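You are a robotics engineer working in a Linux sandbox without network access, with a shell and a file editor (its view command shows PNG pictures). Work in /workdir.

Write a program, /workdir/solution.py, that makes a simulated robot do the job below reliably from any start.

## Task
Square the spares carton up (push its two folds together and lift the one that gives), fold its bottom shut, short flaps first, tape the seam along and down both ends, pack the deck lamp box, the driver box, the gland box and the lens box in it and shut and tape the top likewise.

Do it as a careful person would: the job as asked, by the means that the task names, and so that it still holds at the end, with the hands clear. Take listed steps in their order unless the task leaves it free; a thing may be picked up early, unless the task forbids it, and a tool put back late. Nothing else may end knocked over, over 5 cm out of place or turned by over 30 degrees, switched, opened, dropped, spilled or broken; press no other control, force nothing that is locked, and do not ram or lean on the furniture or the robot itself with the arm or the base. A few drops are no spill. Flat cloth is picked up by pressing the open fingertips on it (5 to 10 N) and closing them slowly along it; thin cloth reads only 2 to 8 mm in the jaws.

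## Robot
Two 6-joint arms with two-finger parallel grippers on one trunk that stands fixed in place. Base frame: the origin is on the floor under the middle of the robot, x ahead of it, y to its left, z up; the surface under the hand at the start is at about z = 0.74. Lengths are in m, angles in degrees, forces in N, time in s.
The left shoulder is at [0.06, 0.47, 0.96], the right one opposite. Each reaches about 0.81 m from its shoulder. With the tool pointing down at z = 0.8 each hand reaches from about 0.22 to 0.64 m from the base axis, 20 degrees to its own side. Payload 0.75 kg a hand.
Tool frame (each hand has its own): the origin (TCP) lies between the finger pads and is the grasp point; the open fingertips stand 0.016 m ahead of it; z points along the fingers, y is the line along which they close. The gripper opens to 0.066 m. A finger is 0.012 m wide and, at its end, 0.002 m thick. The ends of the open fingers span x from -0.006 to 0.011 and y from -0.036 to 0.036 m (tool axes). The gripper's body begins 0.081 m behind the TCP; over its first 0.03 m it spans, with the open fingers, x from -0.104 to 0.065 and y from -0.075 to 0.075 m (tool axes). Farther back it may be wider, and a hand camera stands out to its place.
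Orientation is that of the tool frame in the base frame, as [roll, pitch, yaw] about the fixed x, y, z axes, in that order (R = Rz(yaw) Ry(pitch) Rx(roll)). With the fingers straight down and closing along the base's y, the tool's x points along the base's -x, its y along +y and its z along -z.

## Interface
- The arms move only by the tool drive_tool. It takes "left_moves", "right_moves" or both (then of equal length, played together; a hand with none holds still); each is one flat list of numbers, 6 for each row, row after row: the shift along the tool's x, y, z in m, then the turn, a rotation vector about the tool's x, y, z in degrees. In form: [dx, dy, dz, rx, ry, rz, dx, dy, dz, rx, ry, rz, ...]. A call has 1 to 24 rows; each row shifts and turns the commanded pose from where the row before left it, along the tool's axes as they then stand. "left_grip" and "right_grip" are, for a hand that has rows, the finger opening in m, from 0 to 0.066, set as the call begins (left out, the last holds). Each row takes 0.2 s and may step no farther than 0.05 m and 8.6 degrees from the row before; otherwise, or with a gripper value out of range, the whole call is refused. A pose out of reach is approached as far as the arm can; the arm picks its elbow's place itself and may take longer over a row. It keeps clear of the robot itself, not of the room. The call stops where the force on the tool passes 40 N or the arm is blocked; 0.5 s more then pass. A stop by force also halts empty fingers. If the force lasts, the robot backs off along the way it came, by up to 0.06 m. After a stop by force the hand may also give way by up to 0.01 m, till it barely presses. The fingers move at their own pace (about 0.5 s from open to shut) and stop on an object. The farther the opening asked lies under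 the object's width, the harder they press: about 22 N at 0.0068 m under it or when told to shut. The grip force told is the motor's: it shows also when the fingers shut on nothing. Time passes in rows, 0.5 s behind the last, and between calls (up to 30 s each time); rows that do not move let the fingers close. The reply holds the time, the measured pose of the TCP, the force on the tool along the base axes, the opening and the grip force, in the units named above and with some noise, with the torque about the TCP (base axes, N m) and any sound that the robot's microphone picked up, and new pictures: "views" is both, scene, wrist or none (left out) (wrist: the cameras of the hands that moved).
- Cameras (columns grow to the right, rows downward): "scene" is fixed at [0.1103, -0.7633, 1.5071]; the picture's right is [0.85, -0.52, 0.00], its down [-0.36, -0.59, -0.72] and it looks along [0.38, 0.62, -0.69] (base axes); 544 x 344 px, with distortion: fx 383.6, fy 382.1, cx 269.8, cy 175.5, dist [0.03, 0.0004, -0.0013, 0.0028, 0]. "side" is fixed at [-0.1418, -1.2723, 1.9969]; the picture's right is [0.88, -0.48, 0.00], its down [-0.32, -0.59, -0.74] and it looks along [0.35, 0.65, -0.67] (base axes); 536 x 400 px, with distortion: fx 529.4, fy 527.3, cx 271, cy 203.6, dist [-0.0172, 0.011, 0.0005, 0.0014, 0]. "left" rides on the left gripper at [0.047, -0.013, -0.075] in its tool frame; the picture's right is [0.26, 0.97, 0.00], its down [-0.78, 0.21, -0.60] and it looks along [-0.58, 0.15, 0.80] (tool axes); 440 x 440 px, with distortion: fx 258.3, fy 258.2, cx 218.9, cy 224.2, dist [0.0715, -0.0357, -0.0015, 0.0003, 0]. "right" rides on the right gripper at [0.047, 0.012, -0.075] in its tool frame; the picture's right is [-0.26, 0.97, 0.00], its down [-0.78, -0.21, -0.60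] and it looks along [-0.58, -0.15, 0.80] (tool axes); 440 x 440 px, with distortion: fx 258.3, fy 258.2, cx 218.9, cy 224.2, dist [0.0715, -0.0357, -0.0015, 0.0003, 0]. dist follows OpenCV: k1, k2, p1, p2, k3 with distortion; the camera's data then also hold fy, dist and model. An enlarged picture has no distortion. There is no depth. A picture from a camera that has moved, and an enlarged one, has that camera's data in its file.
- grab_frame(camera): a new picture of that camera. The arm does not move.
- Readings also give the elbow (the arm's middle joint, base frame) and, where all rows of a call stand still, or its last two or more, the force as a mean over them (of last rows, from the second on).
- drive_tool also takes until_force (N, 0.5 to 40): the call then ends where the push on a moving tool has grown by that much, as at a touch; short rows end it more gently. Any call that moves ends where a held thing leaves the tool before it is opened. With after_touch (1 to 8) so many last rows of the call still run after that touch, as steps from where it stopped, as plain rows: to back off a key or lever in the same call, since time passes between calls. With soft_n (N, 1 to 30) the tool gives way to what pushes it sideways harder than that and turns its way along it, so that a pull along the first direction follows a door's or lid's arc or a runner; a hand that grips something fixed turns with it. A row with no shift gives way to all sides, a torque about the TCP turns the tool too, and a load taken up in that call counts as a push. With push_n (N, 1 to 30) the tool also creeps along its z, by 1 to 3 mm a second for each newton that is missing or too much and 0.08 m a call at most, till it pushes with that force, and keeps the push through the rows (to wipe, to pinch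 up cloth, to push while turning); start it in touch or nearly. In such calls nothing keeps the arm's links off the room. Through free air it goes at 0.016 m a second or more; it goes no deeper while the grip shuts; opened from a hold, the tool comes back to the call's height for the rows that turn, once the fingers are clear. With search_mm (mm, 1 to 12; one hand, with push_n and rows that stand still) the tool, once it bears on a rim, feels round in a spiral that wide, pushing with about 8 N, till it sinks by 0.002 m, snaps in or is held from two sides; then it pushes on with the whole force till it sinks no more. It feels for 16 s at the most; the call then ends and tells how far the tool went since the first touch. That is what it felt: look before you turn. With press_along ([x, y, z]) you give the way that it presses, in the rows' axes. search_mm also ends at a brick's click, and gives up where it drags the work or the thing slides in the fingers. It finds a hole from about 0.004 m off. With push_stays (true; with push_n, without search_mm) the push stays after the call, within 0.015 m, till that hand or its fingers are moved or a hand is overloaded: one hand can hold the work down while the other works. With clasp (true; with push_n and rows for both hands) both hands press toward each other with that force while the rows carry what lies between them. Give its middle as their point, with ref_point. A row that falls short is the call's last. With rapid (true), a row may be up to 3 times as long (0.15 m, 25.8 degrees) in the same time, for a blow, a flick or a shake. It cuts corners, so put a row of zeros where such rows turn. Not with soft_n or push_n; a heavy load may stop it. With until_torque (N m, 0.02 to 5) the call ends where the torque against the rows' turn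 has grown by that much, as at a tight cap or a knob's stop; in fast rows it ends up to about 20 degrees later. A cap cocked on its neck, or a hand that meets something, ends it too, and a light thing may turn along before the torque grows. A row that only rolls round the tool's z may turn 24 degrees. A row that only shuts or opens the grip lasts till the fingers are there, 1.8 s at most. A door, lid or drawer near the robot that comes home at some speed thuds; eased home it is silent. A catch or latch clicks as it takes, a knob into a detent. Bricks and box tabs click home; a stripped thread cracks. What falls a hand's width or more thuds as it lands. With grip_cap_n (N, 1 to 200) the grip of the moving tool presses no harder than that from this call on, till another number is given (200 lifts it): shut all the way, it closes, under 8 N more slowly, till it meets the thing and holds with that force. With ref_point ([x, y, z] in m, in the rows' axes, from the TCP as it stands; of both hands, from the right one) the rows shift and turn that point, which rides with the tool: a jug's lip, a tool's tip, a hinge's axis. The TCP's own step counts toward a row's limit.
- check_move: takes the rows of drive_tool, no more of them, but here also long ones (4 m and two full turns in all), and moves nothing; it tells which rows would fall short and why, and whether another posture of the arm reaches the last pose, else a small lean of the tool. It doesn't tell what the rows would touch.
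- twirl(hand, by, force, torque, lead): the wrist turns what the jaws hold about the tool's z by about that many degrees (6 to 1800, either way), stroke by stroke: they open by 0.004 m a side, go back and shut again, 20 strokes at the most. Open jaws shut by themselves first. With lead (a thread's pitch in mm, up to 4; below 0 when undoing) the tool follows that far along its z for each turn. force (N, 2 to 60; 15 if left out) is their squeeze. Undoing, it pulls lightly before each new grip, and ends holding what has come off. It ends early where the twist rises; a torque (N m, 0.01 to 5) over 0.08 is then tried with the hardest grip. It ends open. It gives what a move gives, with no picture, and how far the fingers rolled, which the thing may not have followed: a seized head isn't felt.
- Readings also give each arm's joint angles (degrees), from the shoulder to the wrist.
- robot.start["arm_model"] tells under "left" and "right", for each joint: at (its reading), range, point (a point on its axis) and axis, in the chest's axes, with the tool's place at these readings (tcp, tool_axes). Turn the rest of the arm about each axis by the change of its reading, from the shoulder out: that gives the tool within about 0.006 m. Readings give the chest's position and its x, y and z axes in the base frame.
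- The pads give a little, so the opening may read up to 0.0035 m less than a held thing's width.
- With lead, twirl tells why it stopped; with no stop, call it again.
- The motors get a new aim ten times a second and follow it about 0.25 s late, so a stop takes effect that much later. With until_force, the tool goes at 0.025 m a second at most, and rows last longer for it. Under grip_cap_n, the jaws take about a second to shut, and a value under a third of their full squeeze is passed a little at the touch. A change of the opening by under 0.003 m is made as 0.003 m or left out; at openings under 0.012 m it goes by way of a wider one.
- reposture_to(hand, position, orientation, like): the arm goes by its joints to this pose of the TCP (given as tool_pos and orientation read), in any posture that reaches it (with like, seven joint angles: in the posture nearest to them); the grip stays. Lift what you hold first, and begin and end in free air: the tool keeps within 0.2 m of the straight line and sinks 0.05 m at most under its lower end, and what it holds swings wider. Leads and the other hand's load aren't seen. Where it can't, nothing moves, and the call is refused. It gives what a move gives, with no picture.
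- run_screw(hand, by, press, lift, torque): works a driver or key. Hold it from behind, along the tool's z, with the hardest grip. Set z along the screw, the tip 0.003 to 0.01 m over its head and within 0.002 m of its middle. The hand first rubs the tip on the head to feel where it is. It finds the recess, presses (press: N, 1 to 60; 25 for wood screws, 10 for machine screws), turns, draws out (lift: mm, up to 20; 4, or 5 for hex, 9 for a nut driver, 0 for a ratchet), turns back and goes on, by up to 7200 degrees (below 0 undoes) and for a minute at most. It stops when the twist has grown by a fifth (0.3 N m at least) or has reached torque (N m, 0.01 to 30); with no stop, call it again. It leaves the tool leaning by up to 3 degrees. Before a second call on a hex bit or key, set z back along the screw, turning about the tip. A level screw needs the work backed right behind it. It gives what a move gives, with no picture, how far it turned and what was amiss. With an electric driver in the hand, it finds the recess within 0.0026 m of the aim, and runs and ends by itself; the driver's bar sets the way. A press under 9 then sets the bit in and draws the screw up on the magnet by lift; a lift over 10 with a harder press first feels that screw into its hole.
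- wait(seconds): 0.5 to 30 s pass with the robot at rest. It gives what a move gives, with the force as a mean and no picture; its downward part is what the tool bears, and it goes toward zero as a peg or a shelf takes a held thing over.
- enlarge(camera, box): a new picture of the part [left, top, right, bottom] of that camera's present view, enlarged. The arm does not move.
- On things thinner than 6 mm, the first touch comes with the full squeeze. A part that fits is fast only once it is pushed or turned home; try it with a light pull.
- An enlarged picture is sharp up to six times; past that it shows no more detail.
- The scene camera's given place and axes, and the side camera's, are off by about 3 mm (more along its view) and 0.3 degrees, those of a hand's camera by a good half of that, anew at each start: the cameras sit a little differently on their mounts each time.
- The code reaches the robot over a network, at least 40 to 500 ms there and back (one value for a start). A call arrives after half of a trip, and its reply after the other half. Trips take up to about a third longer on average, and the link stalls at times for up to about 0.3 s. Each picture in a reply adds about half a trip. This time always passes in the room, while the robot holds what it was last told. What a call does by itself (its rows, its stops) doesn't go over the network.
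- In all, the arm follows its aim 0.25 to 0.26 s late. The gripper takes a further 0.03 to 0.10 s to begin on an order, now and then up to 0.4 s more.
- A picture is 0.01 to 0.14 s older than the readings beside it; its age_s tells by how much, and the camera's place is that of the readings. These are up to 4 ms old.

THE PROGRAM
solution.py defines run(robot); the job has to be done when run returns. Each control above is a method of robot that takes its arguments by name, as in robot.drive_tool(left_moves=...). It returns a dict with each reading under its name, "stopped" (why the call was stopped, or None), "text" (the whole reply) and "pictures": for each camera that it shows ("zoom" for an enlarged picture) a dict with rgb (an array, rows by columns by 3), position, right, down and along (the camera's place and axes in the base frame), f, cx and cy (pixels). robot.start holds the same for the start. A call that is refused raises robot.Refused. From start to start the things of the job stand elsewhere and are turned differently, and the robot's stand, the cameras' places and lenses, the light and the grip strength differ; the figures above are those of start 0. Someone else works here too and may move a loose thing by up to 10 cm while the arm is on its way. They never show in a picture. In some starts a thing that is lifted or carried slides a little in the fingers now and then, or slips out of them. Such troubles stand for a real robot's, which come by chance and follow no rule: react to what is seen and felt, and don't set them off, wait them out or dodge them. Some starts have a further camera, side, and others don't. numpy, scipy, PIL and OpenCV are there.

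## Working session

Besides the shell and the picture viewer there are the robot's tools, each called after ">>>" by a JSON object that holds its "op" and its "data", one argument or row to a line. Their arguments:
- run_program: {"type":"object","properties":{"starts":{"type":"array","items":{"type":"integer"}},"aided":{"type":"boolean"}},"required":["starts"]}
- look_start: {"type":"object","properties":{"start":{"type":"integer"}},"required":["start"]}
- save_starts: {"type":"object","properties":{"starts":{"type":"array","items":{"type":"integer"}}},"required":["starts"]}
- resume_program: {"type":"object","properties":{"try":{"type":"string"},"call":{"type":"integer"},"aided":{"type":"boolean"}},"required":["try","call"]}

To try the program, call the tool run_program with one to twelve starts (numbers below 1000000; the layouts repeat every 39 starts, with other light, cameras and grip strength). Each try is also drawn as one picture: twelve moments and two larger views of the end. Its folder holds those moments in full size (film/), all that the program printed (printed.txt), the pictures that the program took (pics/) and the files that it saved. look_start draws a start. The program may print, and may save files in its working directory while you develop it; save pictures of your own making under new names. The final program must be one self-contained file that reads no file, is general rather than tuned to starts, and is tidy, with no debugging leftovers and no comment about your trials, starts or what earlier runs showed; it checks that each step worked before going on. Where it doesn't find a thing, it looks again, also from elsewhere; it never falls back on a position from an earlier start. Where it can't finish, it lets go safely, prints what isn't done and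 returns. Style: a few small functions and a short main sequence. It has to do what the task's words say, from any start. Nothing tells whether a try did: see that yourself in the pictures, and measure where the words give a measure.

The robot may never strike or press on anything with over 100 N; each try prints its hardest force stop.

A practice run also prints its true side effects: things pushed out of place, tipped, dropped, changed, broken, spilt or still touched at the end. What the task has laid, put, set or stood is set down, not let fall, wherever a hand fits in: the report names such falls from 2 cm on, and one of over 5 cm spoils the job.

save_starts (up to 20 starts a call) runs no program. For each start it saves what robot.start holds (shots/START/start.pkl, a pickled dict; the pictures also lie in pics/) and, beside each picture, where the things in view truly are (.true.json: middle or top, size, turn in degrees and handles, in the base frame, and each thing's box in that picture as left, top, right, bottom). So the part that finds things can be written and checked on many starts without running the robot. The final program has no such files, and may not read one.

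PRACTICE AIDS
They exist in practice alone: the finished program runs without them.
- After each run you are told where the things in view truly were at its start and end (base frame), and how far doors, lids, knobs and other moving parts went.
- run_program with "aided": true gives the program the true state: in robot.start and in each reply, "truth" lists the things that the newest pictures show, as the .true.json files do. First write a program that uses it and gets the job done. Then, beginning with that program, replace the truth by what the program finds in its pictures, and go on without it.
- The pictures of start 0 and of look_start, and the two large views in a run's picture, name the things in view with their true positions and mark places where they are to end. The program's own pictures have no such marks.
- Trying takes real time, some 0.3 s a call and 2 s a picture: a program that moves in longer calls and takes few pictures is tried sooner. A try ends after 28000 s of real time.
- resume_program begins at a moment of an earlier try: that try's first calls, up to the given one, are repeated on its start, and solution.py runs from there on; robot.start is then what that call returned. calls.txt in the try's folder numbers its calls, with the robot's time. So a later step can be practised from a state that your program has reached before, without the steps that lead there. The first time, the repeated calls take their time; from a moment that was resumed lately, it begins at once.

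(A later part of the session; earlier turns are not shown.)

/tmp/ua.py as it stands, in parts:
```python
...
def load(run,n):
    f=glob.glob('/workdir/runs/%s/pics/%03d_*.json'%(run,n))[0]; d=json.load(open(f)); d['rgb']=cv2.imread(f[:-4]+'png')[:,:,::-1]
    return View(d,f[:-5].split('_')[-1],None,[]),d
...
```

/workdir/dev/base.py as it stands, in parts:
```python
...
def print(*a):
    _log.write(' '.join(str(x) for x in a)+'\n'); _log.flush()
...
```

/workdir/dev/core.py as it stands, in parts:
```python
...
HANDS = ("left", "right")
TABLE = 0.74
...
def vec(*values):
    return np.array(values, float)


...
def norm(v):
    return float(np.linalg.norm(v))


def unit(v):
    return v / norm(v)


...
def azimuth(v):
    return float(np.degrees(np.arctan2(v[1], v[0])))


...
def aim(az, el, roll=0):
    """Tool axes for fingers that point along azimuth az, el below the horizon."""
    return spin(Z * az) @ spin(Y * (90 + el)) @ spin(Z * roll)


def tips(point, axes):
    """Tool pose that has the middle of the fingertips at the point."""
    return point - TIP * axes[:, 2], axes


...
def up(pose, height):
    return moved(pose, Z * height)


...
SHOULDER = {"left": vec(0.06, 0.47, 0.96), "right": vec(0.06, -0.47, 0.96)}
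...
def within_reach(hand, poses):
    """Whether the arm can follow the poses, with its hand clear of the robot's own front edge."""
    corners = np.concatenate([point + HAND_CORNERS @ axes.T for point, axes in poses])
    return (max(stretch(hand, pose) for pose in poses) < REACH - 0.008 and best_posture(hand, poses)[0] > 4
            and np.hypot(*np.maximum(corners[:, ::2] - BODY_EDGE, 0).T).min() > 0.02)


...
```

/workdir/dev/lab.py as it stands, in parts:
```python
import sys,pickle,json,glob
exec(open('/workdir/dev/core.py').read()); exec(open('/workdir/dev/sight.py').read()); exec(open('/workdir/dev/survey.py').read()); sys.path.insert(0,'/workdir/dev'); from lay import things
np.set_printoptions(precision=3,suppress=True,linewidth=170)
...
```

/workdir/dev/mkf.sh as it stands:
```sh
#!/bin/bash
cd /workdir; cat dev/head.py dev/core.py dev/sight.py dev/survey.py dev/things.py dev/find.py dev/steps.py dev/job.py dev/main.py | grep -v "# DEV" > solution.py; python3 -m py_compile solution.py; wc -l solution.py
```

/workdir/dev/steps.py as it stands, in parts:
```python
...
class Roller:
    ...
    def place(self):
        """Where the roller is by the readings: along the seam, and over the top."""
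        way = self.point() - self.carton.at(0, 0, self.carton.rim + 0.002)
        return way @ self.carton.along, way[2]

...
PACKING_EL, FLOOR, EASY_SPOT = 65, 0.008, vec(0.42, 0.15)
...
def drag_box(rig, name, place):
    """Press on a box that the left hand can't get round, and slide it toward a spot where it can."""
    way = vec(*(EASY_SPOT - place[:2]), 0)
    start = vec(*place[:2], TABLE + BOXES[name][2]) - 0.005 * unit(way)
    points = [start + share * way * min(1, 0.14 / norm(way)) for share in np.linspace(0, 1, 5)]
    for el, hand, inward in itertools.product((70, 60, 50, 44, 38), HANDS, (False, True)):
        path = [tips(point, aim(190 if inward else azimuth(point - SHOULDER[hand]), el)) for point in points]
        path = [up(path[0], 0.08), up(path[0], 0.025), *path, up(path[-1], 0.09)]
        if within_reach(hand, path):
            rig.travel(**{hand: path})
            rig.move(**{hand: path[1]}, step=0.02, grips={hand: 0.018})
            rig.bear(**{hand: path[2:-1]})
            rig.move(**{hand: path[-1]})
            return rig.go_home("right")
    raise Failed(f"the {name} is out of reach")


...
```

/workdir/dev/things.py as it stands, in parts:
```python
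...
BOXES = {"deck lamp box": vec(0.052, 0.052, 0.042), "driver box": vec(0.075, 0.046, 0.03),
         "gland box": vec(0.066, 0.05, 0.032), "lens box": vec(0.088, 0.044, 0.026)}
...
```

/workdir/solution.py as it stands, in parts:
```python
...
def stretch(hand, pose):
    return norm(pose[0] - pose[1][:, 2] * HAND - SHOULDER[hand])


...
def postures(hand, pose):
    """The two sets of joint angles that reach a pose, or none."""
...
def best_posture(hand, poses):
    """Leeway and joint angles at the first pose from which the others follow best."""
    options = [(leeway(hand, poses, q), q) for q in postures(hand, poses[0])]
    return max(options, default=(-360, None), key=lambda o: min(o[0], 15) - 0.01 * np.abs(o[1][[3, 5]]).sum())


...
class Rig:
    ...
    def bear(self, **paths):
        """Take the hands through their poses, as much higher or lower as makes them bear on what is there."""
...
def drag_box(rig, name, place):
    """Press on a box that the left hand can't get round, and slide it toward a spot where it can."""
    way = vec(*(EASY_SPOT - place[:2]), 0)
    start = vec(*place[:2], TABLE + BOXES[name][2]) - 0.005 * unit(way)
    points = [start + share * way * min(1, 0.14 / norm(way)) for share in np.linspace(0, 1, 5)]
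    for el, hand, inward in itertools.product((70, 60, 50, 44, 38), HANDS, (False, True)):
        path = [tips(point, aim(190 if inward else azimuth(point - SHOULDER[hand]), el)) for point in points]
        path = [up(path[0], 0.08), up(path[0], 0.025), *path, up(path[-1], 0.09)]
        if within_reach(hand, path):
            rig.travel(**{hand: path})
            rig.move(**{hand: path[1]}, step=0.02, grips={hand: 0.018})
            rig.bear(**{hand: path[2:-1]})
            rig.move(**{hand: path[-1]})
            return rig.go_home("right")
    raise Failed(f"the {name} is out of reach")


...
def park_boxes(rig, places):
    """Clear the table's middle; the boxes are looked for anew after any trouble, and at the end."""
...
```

View /workdir/pics/tape101.png

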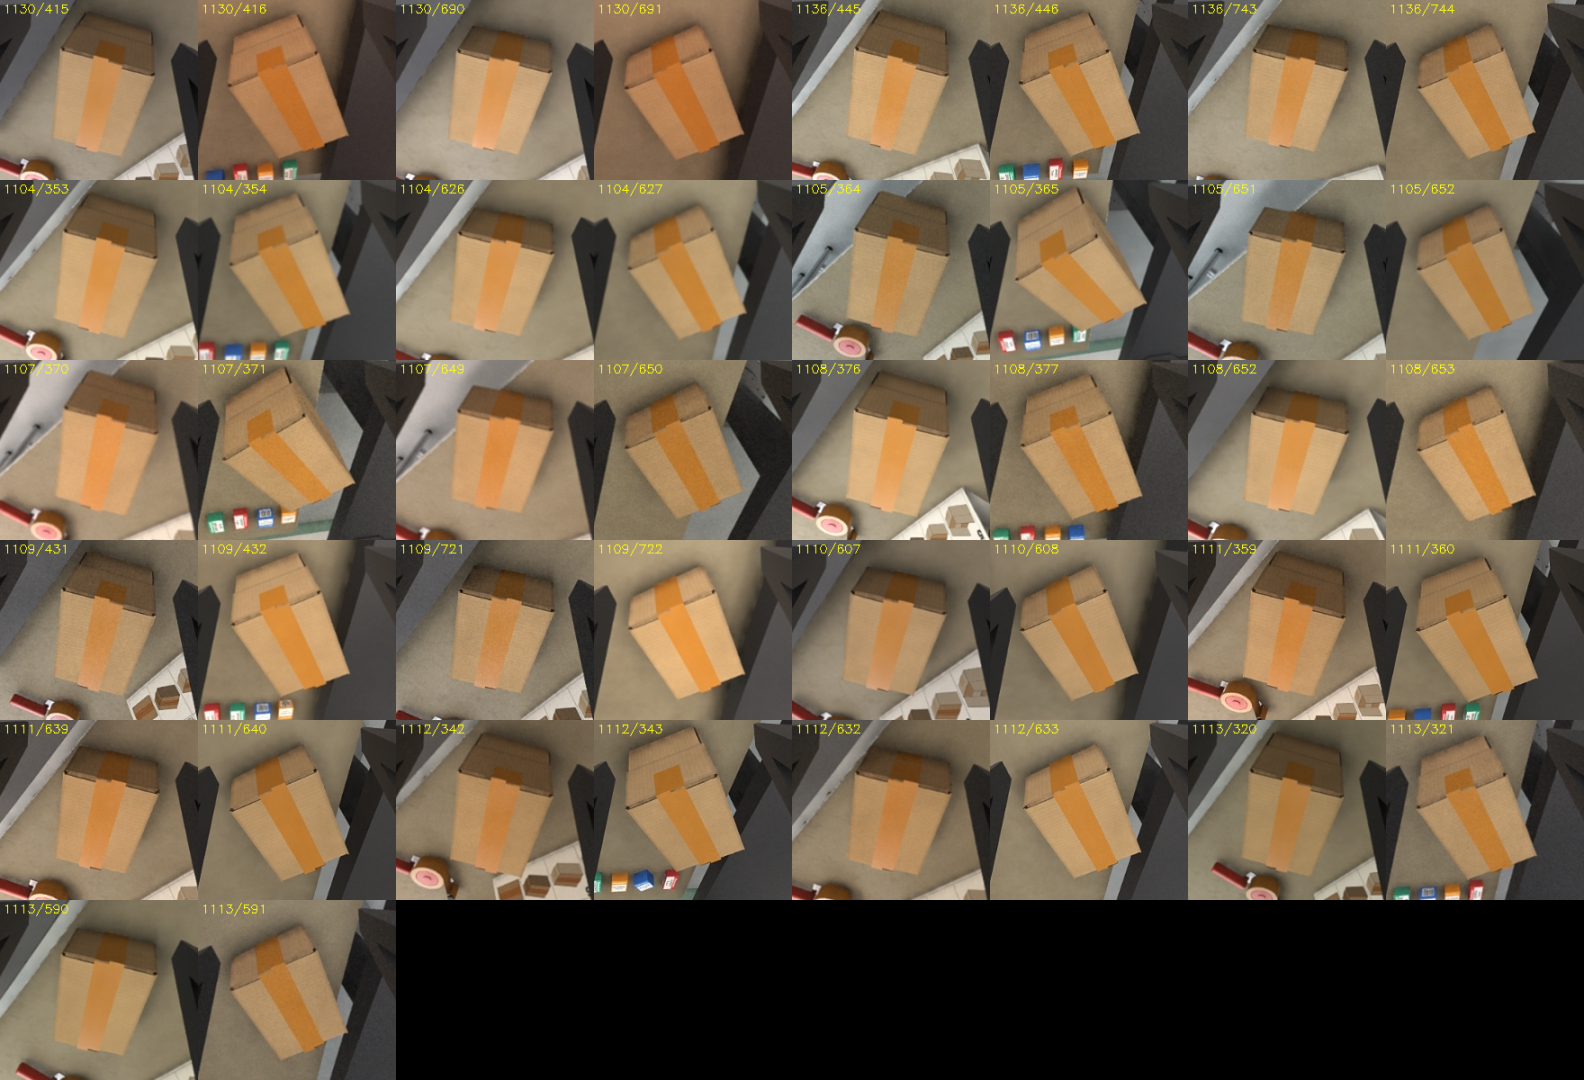

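View /workdir/pics/t.png

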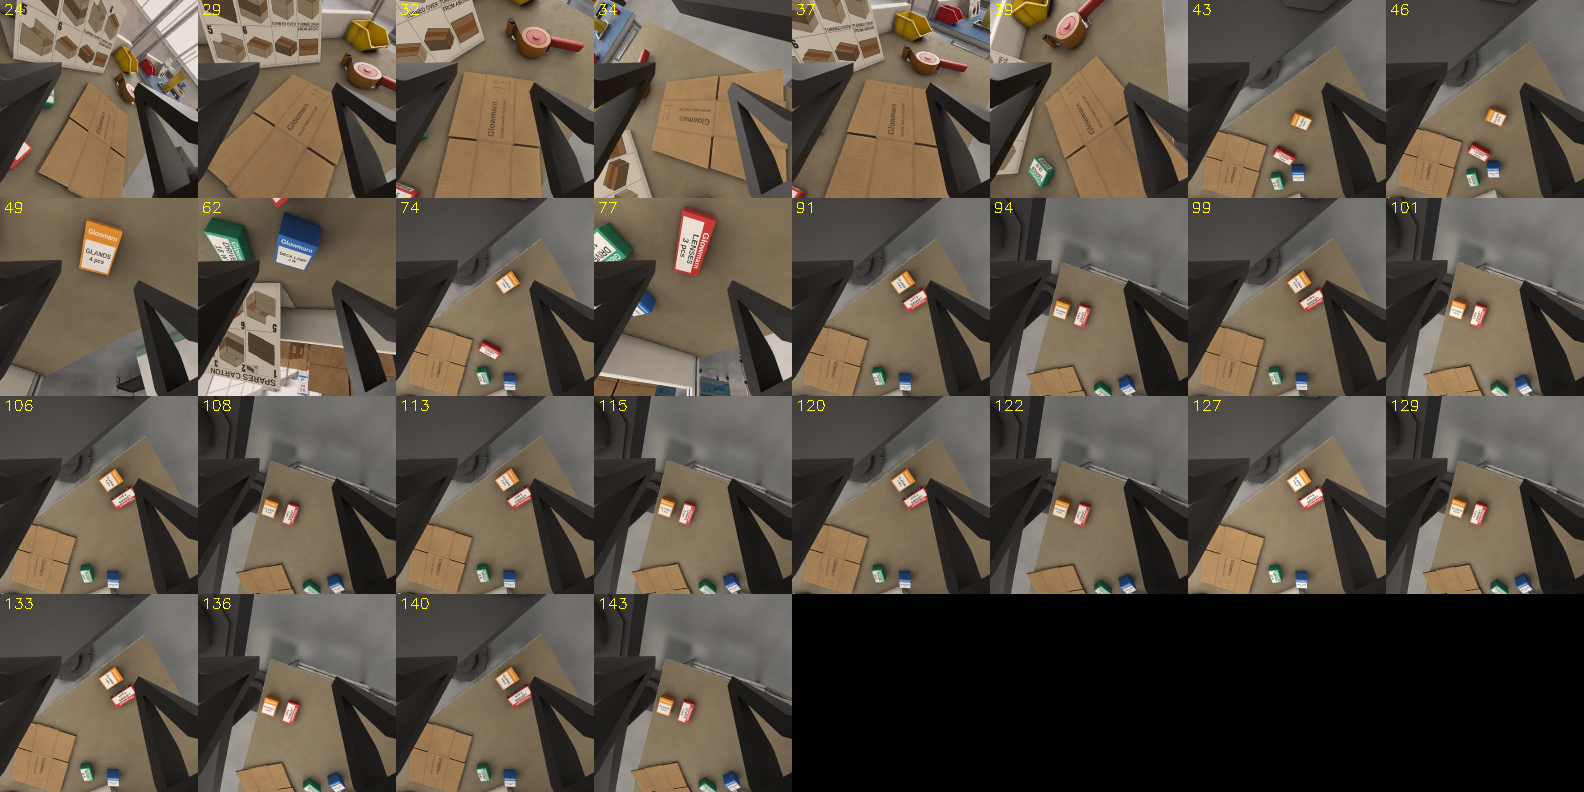

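View /workdir/runs/101_start1106/film.png

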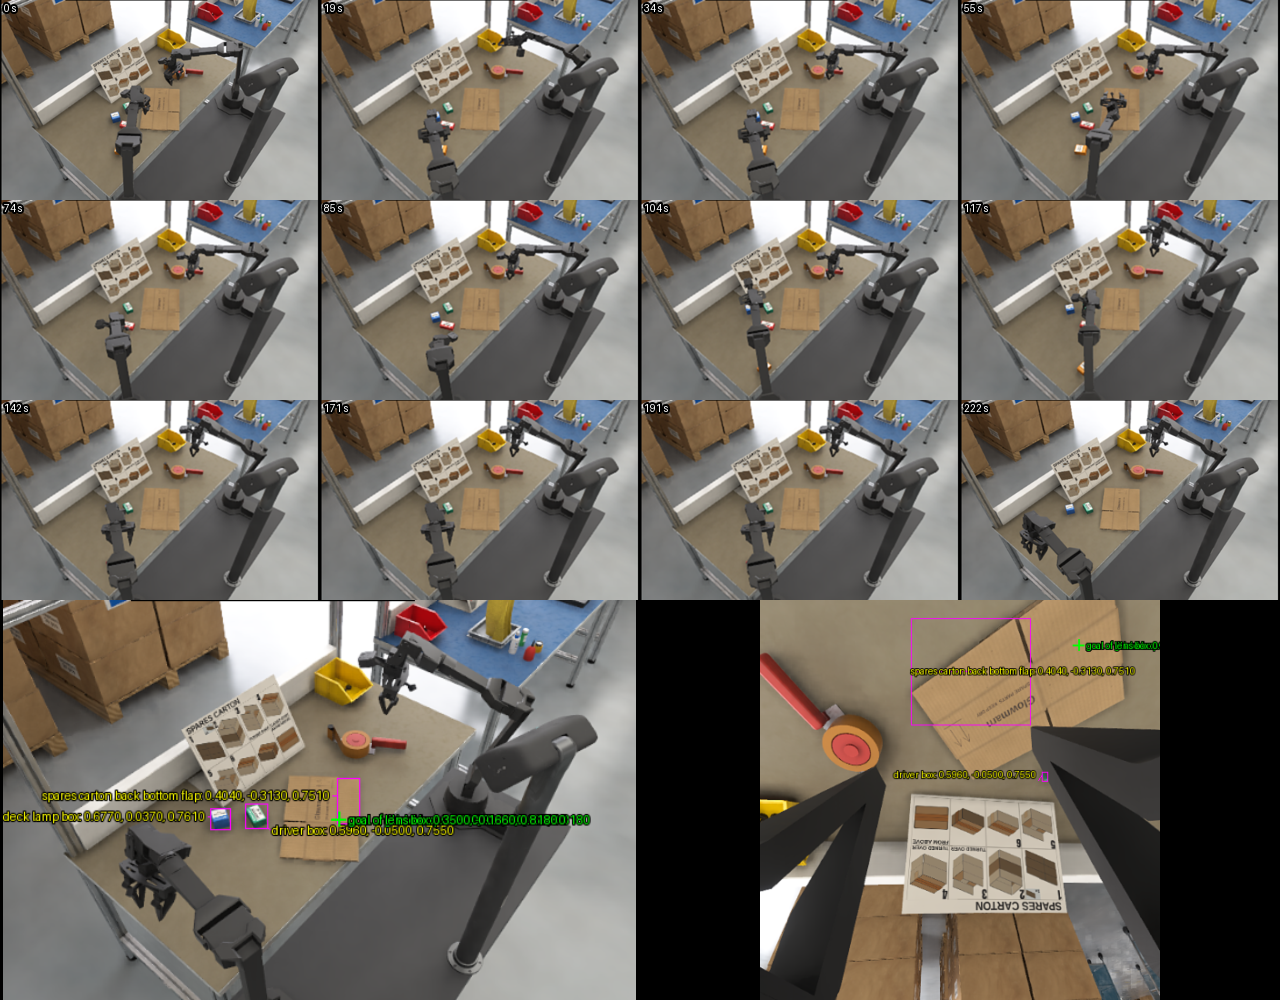

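```bash
cd /workdir; sed -n '/^def aim/,/^def wrap/p' solution.py | head -40; sed -n '/^def stretch/,/^class/p' solution.py | head -70; grep -n "^REACH\|^EASY_SPOT\|^BOXES\|^PARKING_Y" -A1 solution.py; sed -n '/    def bear/,/^    def [a-z]/p' solution.py; sed -n '/    def travel/,/^    def [a-z]/p' solution.py; cat dev/chk.py | head -90
```

```text
def aim(az, el, roll=0):
    """Tool axes for fingers that point along azimuth az, el below the horizon."""
    return spin(Z * az) @ spin(Y * (90 + el)) @ spin(Z * roll)


def tips(point, axes):
    """Tool pose that has the middle of the fingertips at the point."""
    return point - TIP * axes[:, 2], axes


def moved(pose, shift):
    return pose[0] + shift, pose[1]


def up(pose, height):
    return moved(pose, Z * height)


def steps_between(a, b, step, turn):
    return int(max(norm(b[0] - a[0]) / step, norm(turn_of(a[1].T @ b[1])) / turn)) + 1


def blend(a, b, count):
    turn = turn_of(a[1].T @ b[1])
    return [(a[0] + (b[0] - a[0]) * i / count, a[1] @ spin(turn * i / count))
            for i in range(1, count + 1)]


# -------------------------------------------------------------- kinematics

SHOULDER = {"left": vec(0.06, 0.47, 0.96), "right": vec(0.06, -0.47, 0.96)}
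MIRROR = {"left": -1, "right": 1}
UPPER_ARM, FOREARM, HAND = vec(0.05955, 0, 0.3), 0.3, 0.1997
JOINT_LOW = vec(-175, -104, 2, -175, -105, -175)
JOINT_HIGH = vec(175, 70, 178, 175, 126, 175)
REACH, BODY_EDGE = 0.598, vec(0.18, 0.83)
HAND_CORNERS = np.array([*itertools.product((-0.025, 0.045), (-0.062, 0.062), (-0.075, -0.05, -0.025)),
                         (0, -0.036, TIP), (0, 0.036, TIP)])
SAG = vec(0, 0.205, 0.12, 0.9, 0.4, 0.9)
PLAY = vec(0.17, 0.24, 0.14, 0.18, 0.27, 0.18)
def stretch(hand, pose):
    return norm(pose[0] - pose[1][:, 2] * HAND - SHOULDER[hand])


def drawn_in(hand, pose):
    """The pose, as much nearer to the shoulder as the arm needs to reach it."""
    out = pose[0] - pose[1][:, 2] * HAND - SHOULDER[hand]
    return moved(pose, -unit(out) * max(norm(out) - REACH + 0.006, 0))


def postures(hand, pose):
    """The two sets of joint angles that reach a pose, or none."""
    side, upper, span = MIRROR[hand], norm(UPPER_ARM), stretch(hand, pose)
    if not 0.15 < span < REACH:
        return []
    d = pose[0] - pose[1][:, 2] * HAND - SHOULDER[hand]
    crank = np.arctan2(UPPER_ARM[0], UPPER_ARM[2])
    lift = np.arccos((upper ** 2 + span ** 2 - FOREARM ** 2) / (2 * upper * span))
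    bend = np.arccos((span ** 2 - upper ** 2 - FOREARM ** 2) / (2 * upper * FOREARM))
    q1, q2, q3 = np.degrees([np.arctan2(d[1], d[0]),
                             np.arctan2(np.hypot(d[0], d[1]), d[2]) - lift - crank, bend + crank])
    m = (spin(Z * q1) @ spin(Y * (q2 + q3))).T @ pose[1]
    q4, q5, q6 = np.degrees([np.arctan2(m[1, 2], m[0, 2]), np.arccos(np.clip(m[2, 2], -1, 1)),
                             np.arctan2(m[2, 1], -m[2, 0])])
    return [vec(side * q1, q2, q3, side * q4, q5, side * q6),
            vec(side * q1, q2, q3, side * wrap(q4 + 180), -q5, side * wrap(q6 + 180))]


def nearest_posture(hand, pose, last):
    options = [last + wrap(q - last) for q in postures(hand, pose)]
    return min(options, key=lambda q: np.abs(q - last).sum()) if options else None


def leeway(hand, poses, q):
    """Degrees that the joints keep from their ends, and from a flip, along the poses."""
    least = min((q - JOINT_LOW).min(), (JOINT_HIGH - q).min())
    for a, b in zip(poses, poses[1:]):
        for pose in blend(a, b, steps_between(a, b, 0.02, 4)):
            last, q = q, nearest_posture(hand, pose, q)
            if q is None:
                return -360
            least = min(least, (q - JOINT_LOW).min(), (JOINT_HIGH - q).min(), 30 - np.abs(q - last).max())
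    return least


def best_posture(hand, poses):
    """Leeway and joint angles at the first pose from which the others follow best."""
    options = [(leeway(hand, poses, q), q) for q in postures(hand, poses[0])]
    return max(options, default=(-360, None), key=lambda o: min(o[0], 15) - 0.01 * np.abs(o[1][[3, 5]]).sum())


def within_reach(hand, poses):
    """Whether the arm can follow the poses, with its hand clear of the robot's own front edge."""
    corners = np.concatenate([point + HAND_CORNERS @ axes.T for point, axes in poses])
    return (max(stretch(hand, pose) for pose in poses) < REACH - 0.008 and best_posture(hand, poses)[0] > 4
            and np.hypot(*np.maximum(corners[:, ::2] - BODY_EDGE, 0).T).min() > 0.02)


def gravity(hand, q, load):
    """Torque of the arm's weight and its load (kg, place in the tool) about each joint."""
    elbow, wrist, point, fore, rolled, tool = chain(hand, q)
    side, root = MIRROR[hand], SHOULDER[hand]
    masses = [((root + elbow) / 2, 0.8, 2), ((elbow + wrist) / 2, 0.6, 3),
              (wrist + 0.075 * tool[:, 2], 0.9, 6), (point + tool @ load[1], load[0], 6)]
    axes = [(root, Z), (root, fore[:, 1]), (elbow, fore[:, 1]), (wrist, side * fore[:, 2]),
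            (wrist, rolled[:, 1]), (wrist, side * tool[:, 2])]
    return vec(*[sum(9.81 * mass * (axis[1] * (at - on)[0] - axis[0] * (at - on)[1])
                     for at, mass, joints in masses if j < joints) for j, (on, axis) in enumerate(axes)])


104:REACH, BODY_EDGE = 0.598, vec(0.18, 0.83)
105-HAND_CORNERS = np.array([*itertools.product((-0.025, 0.045), (-0.062, 0.062), (-0.075, -0.05, -0.025)),
--
728:BOXES = {"deck lamp box": vec(0.052, 0.052, 0.042), "driver box": vec(0.075, 0.046, 0.03),
729-         "gland box": vec(0.066, 0.05, 0.032), "lens box": vec(0.088, 0.044, 0.026)}
--
732:PARKING_Y = 0.285
733-
    def bear(self, **paths):
        """Take the hands through their poses, as much higher or lower as makes them bear on what is there."""
        self.move(step=0.012, **{hand: up(path[0], 0.009) for hand, path in paths.items()})
        lifts, free = dict.fromkeys(paths, 0.0065), {hand: self.strain(hand) for hand in paths}
        for poses in zip(*paths.values()):
            while True:
                self.move(step=0.02, turn=4, **{hand: up(pose, lifts[hand]) for hand, pose in zip(paths, poses)})
                strains = {hand: (self.strain(hand) - free[hand]).max() for hand in paths}
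                light = [hand for hand in paths if strains[hand] < 1 and lifts[hand] > -0.016]
                lifts = {hand: lift + (-0.0025 if hand in light else 0.0025 * (strains[hand] > 2.2))
                         for hand, lift in lifts.items()}
                if not light:
                    break

    def push_along(self, **paths):
    def travel(self, **paths):
        """Take the hands through free air to their first poses, ready to follow the others."""
        straight = {hand: path[0] for hand, path in paths.items() if self.arms[hand].sure
                    and leeway(hand, [self.goal(hand), *path], self.arms[hand].q) > min(8, best_posture(hand, path)[0] - 1)}
        for hand in paths:
            if hand not in straight:
                self.reposture(hand, *paths[hand])
        try:
            if straight:
                self.move(**straight)
        except Failed:
            if self.reading["stopped"]:
                raise
            for hand in straight:
                self.reposture(hand, *paths[hand])

    def go_home(self, *hands):
import sys
for f in ('core','sight','survey','things','find','steps','job','body'): exec(open('/workdir/dev/%s.py'%f).read())
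sys.path.insert(0,'/workdir/dev'); from lay import things
from scipy.spatial import cKDTree
np.set_printoptions(precision=3,suppress=True,linewidth=170)
class R0:
    class Refused(Exception): pass
_HP={}
def hp(w):
    w=round(w,3)
    if w not in _HP: _HP[w]=hand_points(w,0.012)
    return _HP[w]
def ring(c,r,h):
    return np.array([[c[0]+r*cos(a),c[1]+r*sin(a),z] for a in range(0,360,20) for z in (-h,0,h)])
GUNP=np.vstack([ring((0.034,0.0095),0.053,0.027),ring((0.1415,-0.05),0.011,0.027),box_points((-0.1535,-0.024,-0.029,-0.007,-0.017,0.017),0.015),box_points((0.08,0.14,-0.05,-0.02,-0.027,0.027),0.015)])
def capsule(a,b,r):
    d=unit(b-a); e=unit(np.cross(d,vec(0.3,0.2,0.9))); f=np.cross(d,e)
    return np.array([a+(b-a)*s+r*(e*cos(k)+f*sin(k)) for s in np.linspace(0,1,14) for k in range(0,360,45)])
def boxdist(P,c,R,half):
    d=np.abs((P-c)@R)-half
    return (np.linalg.norm(np.maximum(d,0),axis=1)+np.minimum(d.max(1),0)).min()
class Fake(Rig):
    def __init__(s):
        s.robot=R0; s.arms={}; s.w={h:OPEN for h in HANDS}; s.S=[]; s.gun=None; s.t=0; s.obs={}; s.k=0; s.notes=[]
        for h in HANDS:
            a=Arm.__new__(Arm); a.hand=h; a.load=NO_LOAD; a.casts=[]; a.taken_from=None; a.errors=np.zeros(12); a.way=np.zeros(6); a.sure=True
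            a.q=best_posture(h,[HOME[h]])[1]; a.sent=a.command(HOME[h],a.q); s.arms[h]=a
        s.heard='rip'; s.reading={'stopped':None,'text':'','right_gripper_force':27}
    def at(s,h): return s.goal(h)
    def force(s,h): return np.zeros(3)
    def width(s,h): return s.w[h]
    def rec(s,q=None):
        qq={h:s.arms[h].q.copy() for h in HANDS}; qq.update(q or {})
        s.S.append((qq,dict(s.w),s.gun if s.arms['right'].load[0] else None,s.k))
    def rows_to(s,c): s.rec(); return super().rows_to(c)
    def move(s,**k):
        s.k+=1; s.w.update(k.get('grips') or {}); return super().move(**k)
    def strain(s,h): return vec(max(0.752+0.016-s.goal(h)[0][2],0)/0.004,0)
    def call(s,name,**k):
        if name=='drive_tool': s.t+=0.8+0.2*max(len(v) for n,v in k.items() if 'moves' in n)/6
        if name=='wait': s.t+=k['seconds']
        if name=='reposture_to':
            h=k['hand']; q=np.delete(k['like'],2); q0=s.arms[h].q; s.k+=1; s.t+=3; s.notes.append('jump %s k%d %s'%(h[0],s.k,(q-q0).round()))
            for x in np.linspace(q0,q,int(np.abs(q-q0).max()/6)+2): s.rec({h:x})
        return s.reading
    def report(s,tag,obs={},show=True,lim=0.02):
        res={}
        def put(n,v,k):
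            if n not in res or v<res[n][0]: res[n]=(v,k)
        for q,w,gun,k in s.S:
            PP={}
            for h in HANDS:
                e,wr,p,_,_,R=chain(h,q[h]); H=hp(w[h]); body=H[:,2]<-0.03
                parts={h[0].upper()+'tip':H[~body]@R.T+p,h[0].upper()+'hand':H[body]@R.T+p,h[0].upper()+'arm':np.vstack([capsule(e,wr,0.04),capsule((e+SHOULDER[h])/2,e,0.04)])}
                if h=='right' and gun is not None: parts['gun']=((GUNP-gun[0])@gun[1])@R.T+p
                PP[h]=parts
                put(h[0]+' joint',min((q[h]-JOINT_LOW).min(),(JOINT_HIGH-q[h]).min())/1000,k); put(h[0]+' reach',REACH-norm(wr-SHOULDER[h]),k)
                for n,pts in parts.items():
                    put(n+'-table',pts[:,2].min()-TABLE,k)
                    put(n+'-platform',boxdist(pts,vec(-0.12,0,0.79),np.eye(3),vec(0.3,0.65,0.04)),k)
                    for on,bs in obs.items():
                        for b in bs: put(n+'-'+on,boxdist(pts,*b),k)
            for ln,lp in PP['left'].items():
                tr=cKDTree(lp)
                for rn,rp in PP['right'].items(): put(ln+'/'+rn,tr.query(rp)[0].min(),k)
        o=['%s %.0f@%d'%(n,v*1e3,k) for n,(v,k) in res.items() if v<lim]
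        if show: print('%-10s t%.0f'%(tag,s.t),'; '.join(o),*s.notes)
        s.S=[]; s.k=0; s.t=0; s.notes=[]; return res
def leaflet(x=0.465,y=-0.242,yaw=-7.3):
    R=spin(Z*yaw)@spin(Y*30); return [(vec(x,y,TABLE)+R@vec(0.02,0,0.15),R,vec(0.02,0.21,0.15))]
def static(b,h,poses,gun=None):
    m,q=best_posture(h,poses)
    if m==-360: return False
    b.gun=gun; b.arms['right'].load=(0.43,np.zeros(3)) if gun else NO_LOAD
    for p in poses: q=nearest_posture(h,p,q); b.rec({h:q})
    return m
def solid(c,h,half_w=0.077,w0=0): return [(c.at(0,w0,h/2),np.column_stack([c.along,-c.across,Z]),vec(0.113,half_w,h/2))]
def shell(c,lo,hi,ends=True):
    R=np.column_stack([c.along,-c.across,Z]); m=(lo+hi)/2; hh=(hi-lo)/2
    return [(c.at(0,s*0.086,m),R,vec(0.113,0.012,hh)) for s in (1,-1)]+[(c.at(s*0.122,0,m),R,vec(0.012,0.076,hh)) for s in (1,-1) if ends]
PARKED=[(vec(0.4,0.285,0.761),np.eye(3),vec(0.15,0.044,0.021))]
HELD=[(vec(-0.048,-0.018,-0.008),aim(0,105,180))]
def see_held_gun(rig,c):
    rig.travel(left=[nearest_viewing_pose('left',rig.at("right")[0]-0.04*Z,c.az+180,35,0.45)]); rig.gun=HELD[0]; return rig.gun
def close_in(rig,hand,place,spot,grasp_at,lift):
    g=grasp_at(place)
    if not g: raise Failed('no grasp')
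    g=g[0]
    rig.travel(**{hand:[hover(g),up(g,0.05),g,up(g,lift)]}); rig.move(**{hand:[up(g,0.05),g]},step=0.025,grips={hand:OPEN}); return g
def take_box(rig,name,place,grasp_at,lift):
```

```bash
cd /workdir; cat > /tmp/r1.py <<'E'
exec(open('/tmp/ub.py').read())
def first(name,place,els):
    way = vec(*(EASY_SPOT - place[:2]), 0)
    start = vec(*place[:2], TABLE + BOXES[name][2]) - 0.005 * unit(way)
    points = [start + share * way * min(1, 0.14 / norm(way)) for share in np.linspace(0, 1, 5)]
    for el, hand, inward in itertools.product(els, HANDS, (False, True)):
        path = [tips(point, aim(190 if inward else azimuth(point - SHOULDER[hand]), el)) for point in points]
        path = [up(path[0], 0.08), up(path[0], 0.025), *path, up(path[-1], 0.09)]
        if within_reach(hand, path): return '%d%s'%(el,hand[0])
    return '---'
for name in ('deck lamp box','lens box'):
  print(name)
  for y in (0.25,0.18,0.1,0.037,-0.03,-0.1):
    print('%6.3f'%y,' '.join(first(name,vec(x,y,0),(70,60,50,44,38,34,30,26,22,18,14)) for x in np.arange(0.6,0.8,0.02)))
B=[]
for s in sorted(glob.glob('/workdir/shots/*'),key=lambda s:int(s.split('/')[-1])):
    T={}
    for f in glob.glob(s+'/pics/*.true.json'):
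        d=json.load(open(f))
        for t in (d if isinstance(d,list) else d.get('things',d)):
            if t['name'] in BOXES: T[t['name']]=t['centre']
    far=[(n,c[:2],round(min(norm(vec(*c[:2])-SHOULDER[h][:2]) for h in HANDS),3)) for n,c in T.items() if min(norm(vec(*c[:2])-SHOULDER[h][:2]) for h in HANDS)>0.63]
    if far: print(s.split('/')[-1],far)
E
python3 /tmp/r1.py; python3 /tmp/ua.py 101_start1110 "[n for n in N if 310<n<345]" 6 0.6
```

```text
deck lamp box
 0.250 70l 70l 70l 70l 60l 60l 50l 50l 38l --- ---
 0.180 70l 70l 70l 60l 60l 50l 44l 38l --- --- ---
 0.100 60l 60l 50l 50l 44l 38l --- --- --- --- ---
 0.037 50l 50l 44l 38l --- --- --- --- --- --- ---
-0.030 50r 50r 44r 38r --- --- --- --- --- --- ---
-0.100 60r 60r 60r 50r 50r 38r --- --- --- --- ---
lens box
 0.250 70l 70l 70l 70l 60l 60l 50l 50l 38l --- ---
 0.180 70l 70l 70l 60l 60l 50l 44l --- --- --- ---
 0.100 60l 60l 60l 50l 44l --- --- --- --- --- ---
 0.037 50l 50l 44l --- --- --- --- --- --- --- ---
-0.030 50r 50r 44r --- --- --- --- --- --- --- ---
-0.100 60r 60r 60r 50r 44r 34r --- --- --- --- ---
0 [('lens box', [0.571, 0.065], 0.652)]
1 [('deck lamp box', [0.549, 0.063], 0.636)]
2 [('lens box', [0.535, -0.02], 0.654)]
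4 [('lens box', [0.514, 0.025], 0.636)]
5 [('lens box', [0.565, 0.036], 0.666)]
6 [('lens box', [0.574, -0.011], 0.689)]
7 [('driver box', [0.601, 0.068], 0.674), ('gland box', [0.497, 0.003], 0.64), ('lens box', [0.612, -0.073], 0.68)]
9 [('driver box', [0.599, 0.103], 0.652)]
10 [('lens box', [0.59, 0.064], 0.668)]
12 [('lens box', [0.536, -0.048], 0.636)]
13 [('lens box', [0.658, 0.187], 0.662)]
14 [('deck lamp box', [0.598, 0.063], 0.675), ('driver box', [0.596, -0.051], 0.68)]
15 [('driver box', [0.539, -0.014], 0.661)]
16 [('driver box', [0.544, -0.016], 0.664)]
18 [('lens box', [0.528, 0.045], 0.632)]
21 [('driver box', [0.545, 0.003], 0.673)]
22 [('lens box', [0.588, 0.088], 0.652)]
24 [('gland box', [0.562, 0.067], 0.644)]
27 [('deck lamp box', [0.609, -0.085], 0.671), ('lens box', [0.528, 0.02], 0.649)]
28 [('deck lamp box', [0.541, -0.061], 0.631)]
31 [('driver box', [0.559, -0.007], 0.681)]
33 [('lens box', [0.545, 0.029], 0.656)]
34 [('lens box', [0.631, 0.069], 0.698)]
35 [('lens box', [0.571, 0.034], 0.672)]
38 [('lens box', [0.546, -0.049], 0.643)]
[327, 330, 332, 334, 335]
```

View /workdir/pics/t.png

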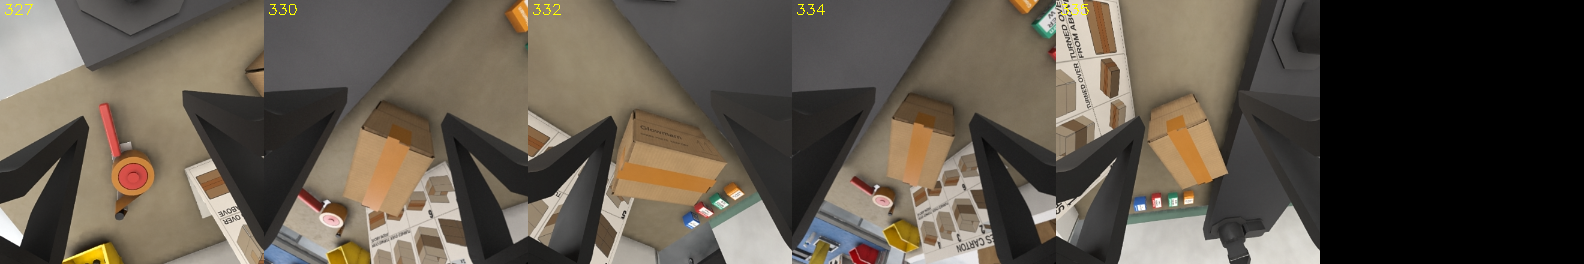

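```bash
cd /workdir; cat > /tmp/r2.py <<'E'
exec(open('/tmp/ub.py').read())
ELS=((70,70),(60,60),(50,50),(44,44),(38,38),(38,62),(34,60),(30,58))
def first(name,place,els,verbose=False):
    way = vec(*(EASY_SPOT - place[:2]), 0)
    start = vec(*place[:2], TABLE + BOXES[name][2]) - 0.005 * unit(way)
    points = [start + share * way * min(1, 0.14 / norm(way)) for share in np.linspace(0, 1, 5)]
    for el, hand, inward in itertools.product(els, HANDS, (False, True)):
        path = [tips(point, aim(190 if inward else azimuth(point - SHOULDER[hand]), e)) for point,e in zip(points,np.linspace(*el,5))]
        path = [up(path[0], 0.08), up(path[0], 0.025), *path, up(path[-1], 0.09)]
        if verbose and not inward and hand=='left': print(el,[round(stretch(hand,p),3) for p in path],[round(postures(hand,p)[0][4]*np.sign(90-abs(postures(hand,p)[0][3]))) if postures(hand,p) else None for p in path],best_posture(hand,path)[0])
        if within_reach(hand, path): return '%d%s%s'%(el[0],'+' if el[1]>el[0] else ' ',hand[0])
    return '----'
print(EASY_SPOT, first('deck lamp box',vec(0.677,0.037,0),ELS,True))
for name in ('deck lamp box','lens box'):
  print(name)
  for y in (0.25,0.18,0.1,0.037,0,-0.03,-0.1):
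    print('%6.3f'%y,' '.join(first(name,vec(x,y,0),ELS) for x in np.arange(0.62,0.8,0.015)))
E
python3 /tmp/r2.py; sed -n '/    def strain/,/^    def [a-z]/p' solution.py; sed -n '/^def run/,$p' solution.py; sed -n '/^def do_job/,/^def run/p' solution.py
```

```text
(70, 70) [0.693, 0.687, 0.685, 0.651, 0.617, 0.583, 0.549, 0.56] [None, None, None, None, None, 56, 47, 59] -360
(60, 60) [0.657, 0.652, 0.651, 0.617, 0.582, 0.548, 0.514, 0.524] [None, None, None, None, 45, 35, 29, 40] -360
(50, 50) [0.624, 0.62, 0.62, 0.586, 0.552, 0.518, 0.483, 0.489] [None, None, None, 34, 24, 17, 11, 23] -360
(44, 44) [0.606, 0.604, 0.604, 0.57, 0.536, 0.502, 0.468, 0.471] [None, None, None, 21, 13, 6, 1, 12] -360
(38, 38) [0.59, 0.589, 0.59, 0.556, 0.522, 0.488, 0.454, 0.454] [28, 22, 21, 10, 2, -4, -10, 2] -0.3375551798222318
(38, 62) [0.59, 0.589, 0.59, 0.57, 0.552, 0.535, 0.521, 0.531] [28, 22, 21, 21, 24, 28, 32, 44] -0.3375551798222318
(34, 60) [0.58, 0.581, 0.583, 0.562, 0.543, 0.528, 0.514, 0.524] [19, 14, 12, 14, 18, 23, 29, 40] 1.314036828666147
(30, 58) [0.572, 0.574, 0.576, 0.554, 0.536, 0.52, 0.508, 0.516] [12, 7, 5, 8, 13, 19, 25, 37] 2.0660980077980184
[0.42 0.15] ----
deck lamp box
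 0.250 70 l 70 l 70 l 70 l 60 l 60 l 60 l 50 l 50 l 44 l 34+l ---- ----
 0.180 70 l 70 l 60 l 60 l 60 l 50 l 50 l 44 l 38 l ---- ---- ---- ----
 0.100 60 l 60 l 50 l 50 l 44 l 38 l ---- ---- ---- ---- ---- ---- ----
 0.037 50 l 50 l 44 l 34+l ---- ---- ---- ---- ---- ---- ---- ---- ----
 0.000 44 l 38 r ---- ---- ---- ---- ---- ---- ---- ---- ---- ---- ----
-0.030 50 r 44 r 44 r ---- ---- ---- ---- ---- ---- ---- ---- ---- ----
-0.100 60 r 60 r 50 r 50 r 50 r 44 r ---- ---- ---- ---- ---- ---- ----
lens box
 0.250 70 l 70 l 70 l 70 l 60 l 60 l 60 l 50 l 50 l 38 l ---- ---- ----
 0.180 70 l 70 l 60 l 60 l 60 l 50 l 50 l 44 l ---- ---- ---- ---- ----
 0.100 60 l 60 l 50 l 50 l 44 l 34+l ---- ---- ---- ---- ---- ---- ----
 0.037 50 l 44 l 38 l ---- ---- ---- ---- ---- ---- ---- ---- ---- ----
 0.000 38 l ---- ---- ---- ---- ---- ---- ---- ---- ---- ---- ---- ----
-0.030 50 r 44 r 38 r ---- ---- ---- ---- ---- ---- ---- ---- ---- ----
-0.100 60 r 60 r 50 r 50 r 44 r 38 r ---- ---- ---- ---- ---- ---- ----
    def strain(self, hand):
        """How hard the hand bears down, by its force or by how far it is held up; 1 is a firm touch."""
        return vec(self.force(hand)[2] / 8, (self.at(hand)[0][2] - self.goal(hand)[0][2]) / 0.005)

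    def bear(self, **paths):
def run(robot):
    rig, done = Rig(robot), 0
    try:
        for done, _ in enumerate(job(rig), 1):
            print(f"Done: {PARTS[done - 1]}.")
    except (Failed, robot.Refused) as trouble:
        print(f"Gave up: {trouble}. Not done: {', '.join(PARTS[done:])}.")
        with suppress(Failed, robot.Refused):
            clear_hands(rig)
```

```bash
cd /workdir; for f in core steps; do cp dev/$f.py dev/${f}_101.py; done; python3 - <<'E'
import re,glob
p='/workdir/dev/core.py'; s=open(p).read()
old='''def within_reach(hand, poses):'''; assert old in s
s=s.replace(old,'def within_reach(hand, poses, margin=4):')
old='best_posture(hand, poses)[0] > 4\n'; assert s.count(old)==1
s=s.replace(old,'best_posture(hand, poses)[0] > margin\n'); open(p,'w').write(s)
p='/workdir/dev/steps.py'; s=open(p).read()
old='''    """Press on a box that the left hand can't get round, and slide it toward a spot where it can."""
'''
new='''    """Press on a box that the left hand can't get round, and slide it toward a spot where it can.
    For one at the very end of the reach, the hand starts flat and rises on the way."""
'''
assert old in s; s=s.replace(old,new)
old='''    for el, hand, inward in itertools.product((70, 60, 50, 44, 38), HANDS, (False, True)):
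        path = [tips(point, aim(190 if inward else azimuth(point - SHOULDER[hand]), el)) for point in points]
        path = [up(path[0], 0.08), up(path[0], 0.025), *path, up(path[-1], 0.09)]
        if within_reach(hand, path):
'''
new='''    tilts = [(el, el) for el in (70, 60, 50, 44, 38)] + [(el, 60) for el in (38, 34, 30)]
    for margin, tilt, hand, inward in itertools.product((4, 1.5, -1), tilts, HANDS, (False, True)):
        path = [tips(point, aim(190 if inward else azimuth(point - SHOULDER[hand]), el))
                for point, el in zip(points, np.linspace(*tilt, 5))]
        path = [up(path[0], 0.08), up(path[0], 0.025), *path, up(path[-1], 0.09)]
        if within_reach(hand, path, margin):
'''
assert old in s; s=s.replace(old,new); open(p,'w').write(s)
E
sed -i 's/^def first(name,place,els,verbose=False):/def first(name,place,els,verbose=False):\n    ELS=[(el, el) for el in (70, 60, 50, 44, 38)] + [(el, 60) for el in (38, 34, 30)]/; s/for el, hand, inward in itertools.product(els,/for m, el, hand, inward in itertools.product((4,1.5,-1),ELS,/; s/if within_reach(hand, path): return .*/if within_reach(hand, path, m): return "%d%s%s%+d"%(el[0],"+" if el[1]>el[0] else " ",hand[0],m)/; s/return .----./return "------"/; s/,ELS,True/,ELS,False/' /tmp/r2.py; time python3 /tmp/r2.py; sed -n '/^def job/,/^def run/p' solution.py; sed -n '/    def reposture/,/^    def [a-z]/p' solution.py;  sed -n '/    def move/,/^    def [a-z]/p' solution.py
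```

```text
[0.42 0.15] 30+l+1
deck lamp box
 0.250 70 l+4 70 l+4 70 l+4 70 l+4 60 l+4 60 l+4 60 l+4 50 l+4 50 l+4 44 l+4 34+l+4 34+l-1 ------
 0.180 70 l+4 70 l+4 60 l+4 60 l+4 60 l+4 50 l+4 50 l+4 44 l+4 38 l+4 34+l+1 ------ ------ ------
 0.100 60 l+4 60 l+4 50 l+4 50 l+4 44 l+4 38 l+4 38 l+1 30+l-1 ------ ------ ------ ------ ------
 0.037 50 l+4 50 l+4 44 l+4 34+l+4 34+l-1 ------ ------ ------ ------ ------ ------ ------ ------
 0.000 44 l+4 38 r+4 30+l+1 ------ ------ ------ ------ ------ ------ ------ ------ ------ ------
-0.030 50 r+4 44 r+4 44 r+4 38 r+1 ------ ------ ------ ------ ------ ------ ------ ------ ------
-0.100 60 r+4 60 r+4 50 r+4 50 r+4 50 r+4 44 r+4 38 r+1 ------ ------ ------ ------ ------ ------
lens box
 0.250 70 l+4 70 l+4 70 l+4 70 l+4 60 l+4 60 l+4 60 l+4 50 l+4 50 l+4 38 l+4 38 l+1 ------ ------
 0.180 70 l+4 70 l+4 60 l+4 60 l+4 60 l+4 50 l+4 50 l+4 44 l+4 38 l+1 34+l-1 ------ ------ ------
 0.100 60 l+4 60 l+4 50 l+4 50 l+4 44 l+4 34+l+4 30+l+1 ------ ------ ------ ------ ------ ------
 0.037 50 l+4 44 l+4 38 l+4 34+l+1 30+l-1 ------ ------ ------ ------ ------ ------ ------ ------
 0.000 38 l+4 38 l+1 30+l-1 ------ ------ ------ ------ ------ ------ ------ ------ ------ ------
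-0.030 50 r+4 44 r+4 38 r+4 38 r-1 ------ ------ ------ ------ ------ ------ ------ ------ ------
-0.100 60 r+4 60 r+4 50 r+4 50 r+4 44 r+4 38 r+4 38 r-1 ------ ------ ------ ------ ------ ------
def job(rig):
    """The whole job; yields after each of its parts."""
    flat = Carton(LYING, *calibrate(rig) + (0, 0, 90), -90)
    places = Places(find_table_edge(rig))
    park_boxes(rig, places)
    yield (carton := open_up(rig, flat, places.squaring))
    carton = turn_over(rig, carton, places.bottom_up)
    yield (carton := fold_shut(rig, carton, places.taping))
    yield (carton := tape(rig, carton, places.taping))
    carton = turn_over(rig, bring(rig, carton, places.taping, 3), places.on_side, places.upright)
    yield (carton := pack_boxes(rig, bring(rig, carton, places.packing), places))
    yield (carton := fold_shut(rig, carton, places.taping))
    yield tape(rig, carton, places.taping)


def run(robot):
    def reposture(self, hand, *poses):
        """Go by the joints to the first pose, in the posture that suits the others."""
        q = best_posture(hand, poses)[1]
        if q is None:
            raise Failed(f"a place is out of the {hand} arm's reach")
        self.swing(hand, q)

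    def travel(self, **paths):
    def move(self, step=0.04, turn=7.5, rest=0, grips=None, squeeze=None, **paths):
        """Take the named hands through their poses together."""
        paths, rows = {hand: path if isinstance(path, list) else [path] for hand, path in paths.items()}, []
        for hand, path in paths.items():
            if leeway(hand, [self.goal(hand)] + path, self.arms[hand].q) == -360:
                raise Failed(f"a place is out of the {hand} arm's reach")
        for i in range(max(map(len, paths.values()))):
            ends = {hand: path[min(i, len(path) - 1)] for hand, path in paths.items()}
            count = max(steps_between(self.goal(hand), end, step, turn) for hand, end in ends.items())
            for poses in zip(*[blend(self.goal(hand), end, count) for hand, end in ends.items()]):
                rows += self.rows_to({hand: self.arms[hand].command(pose) for hand, pose in zip(ends, poses)})
        self.play(rows + [{hand: [0.0] * 6 for hand in paths}] * rest, **({"grip_cap_n": squeeze} if squeeze else {}),
                  **{hand + "_grip": width for hand, width in (grips or {}).items()})

    def shift(self, step=0.04, **shifts):
real	0m3.067s
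user	0m3.198s
sys	0m0.059s
```

```bash
cd /workdir; dev/mkf.sh; cp solution.py dev/final_102.py; python3 - <<'E'
s=open('/workdir/solution.py').read()
s=s.replace("    park_boxes(rig, places)\n    yield","    park_boxes(rig, places)\n    return\n    yield")
s=s.replace("            rig.bear(**{hand: path[2:-1]})\n","            print(name, place, margin, tilt, hand)\n            rig.bear(**{hand: path[2:-1]})\n            print(rig.reading['text'][:900])\n")
open('/workdir/solution.py','w').write(s)
E
diff solution.py dev/final_102.py
```

```text
1863 solution.py
1606d1605
<             print(name, place, margin, tilt, hand)
1608d1606
<             print(rig.reading['text'][:900])
1847d1844
<     return
```

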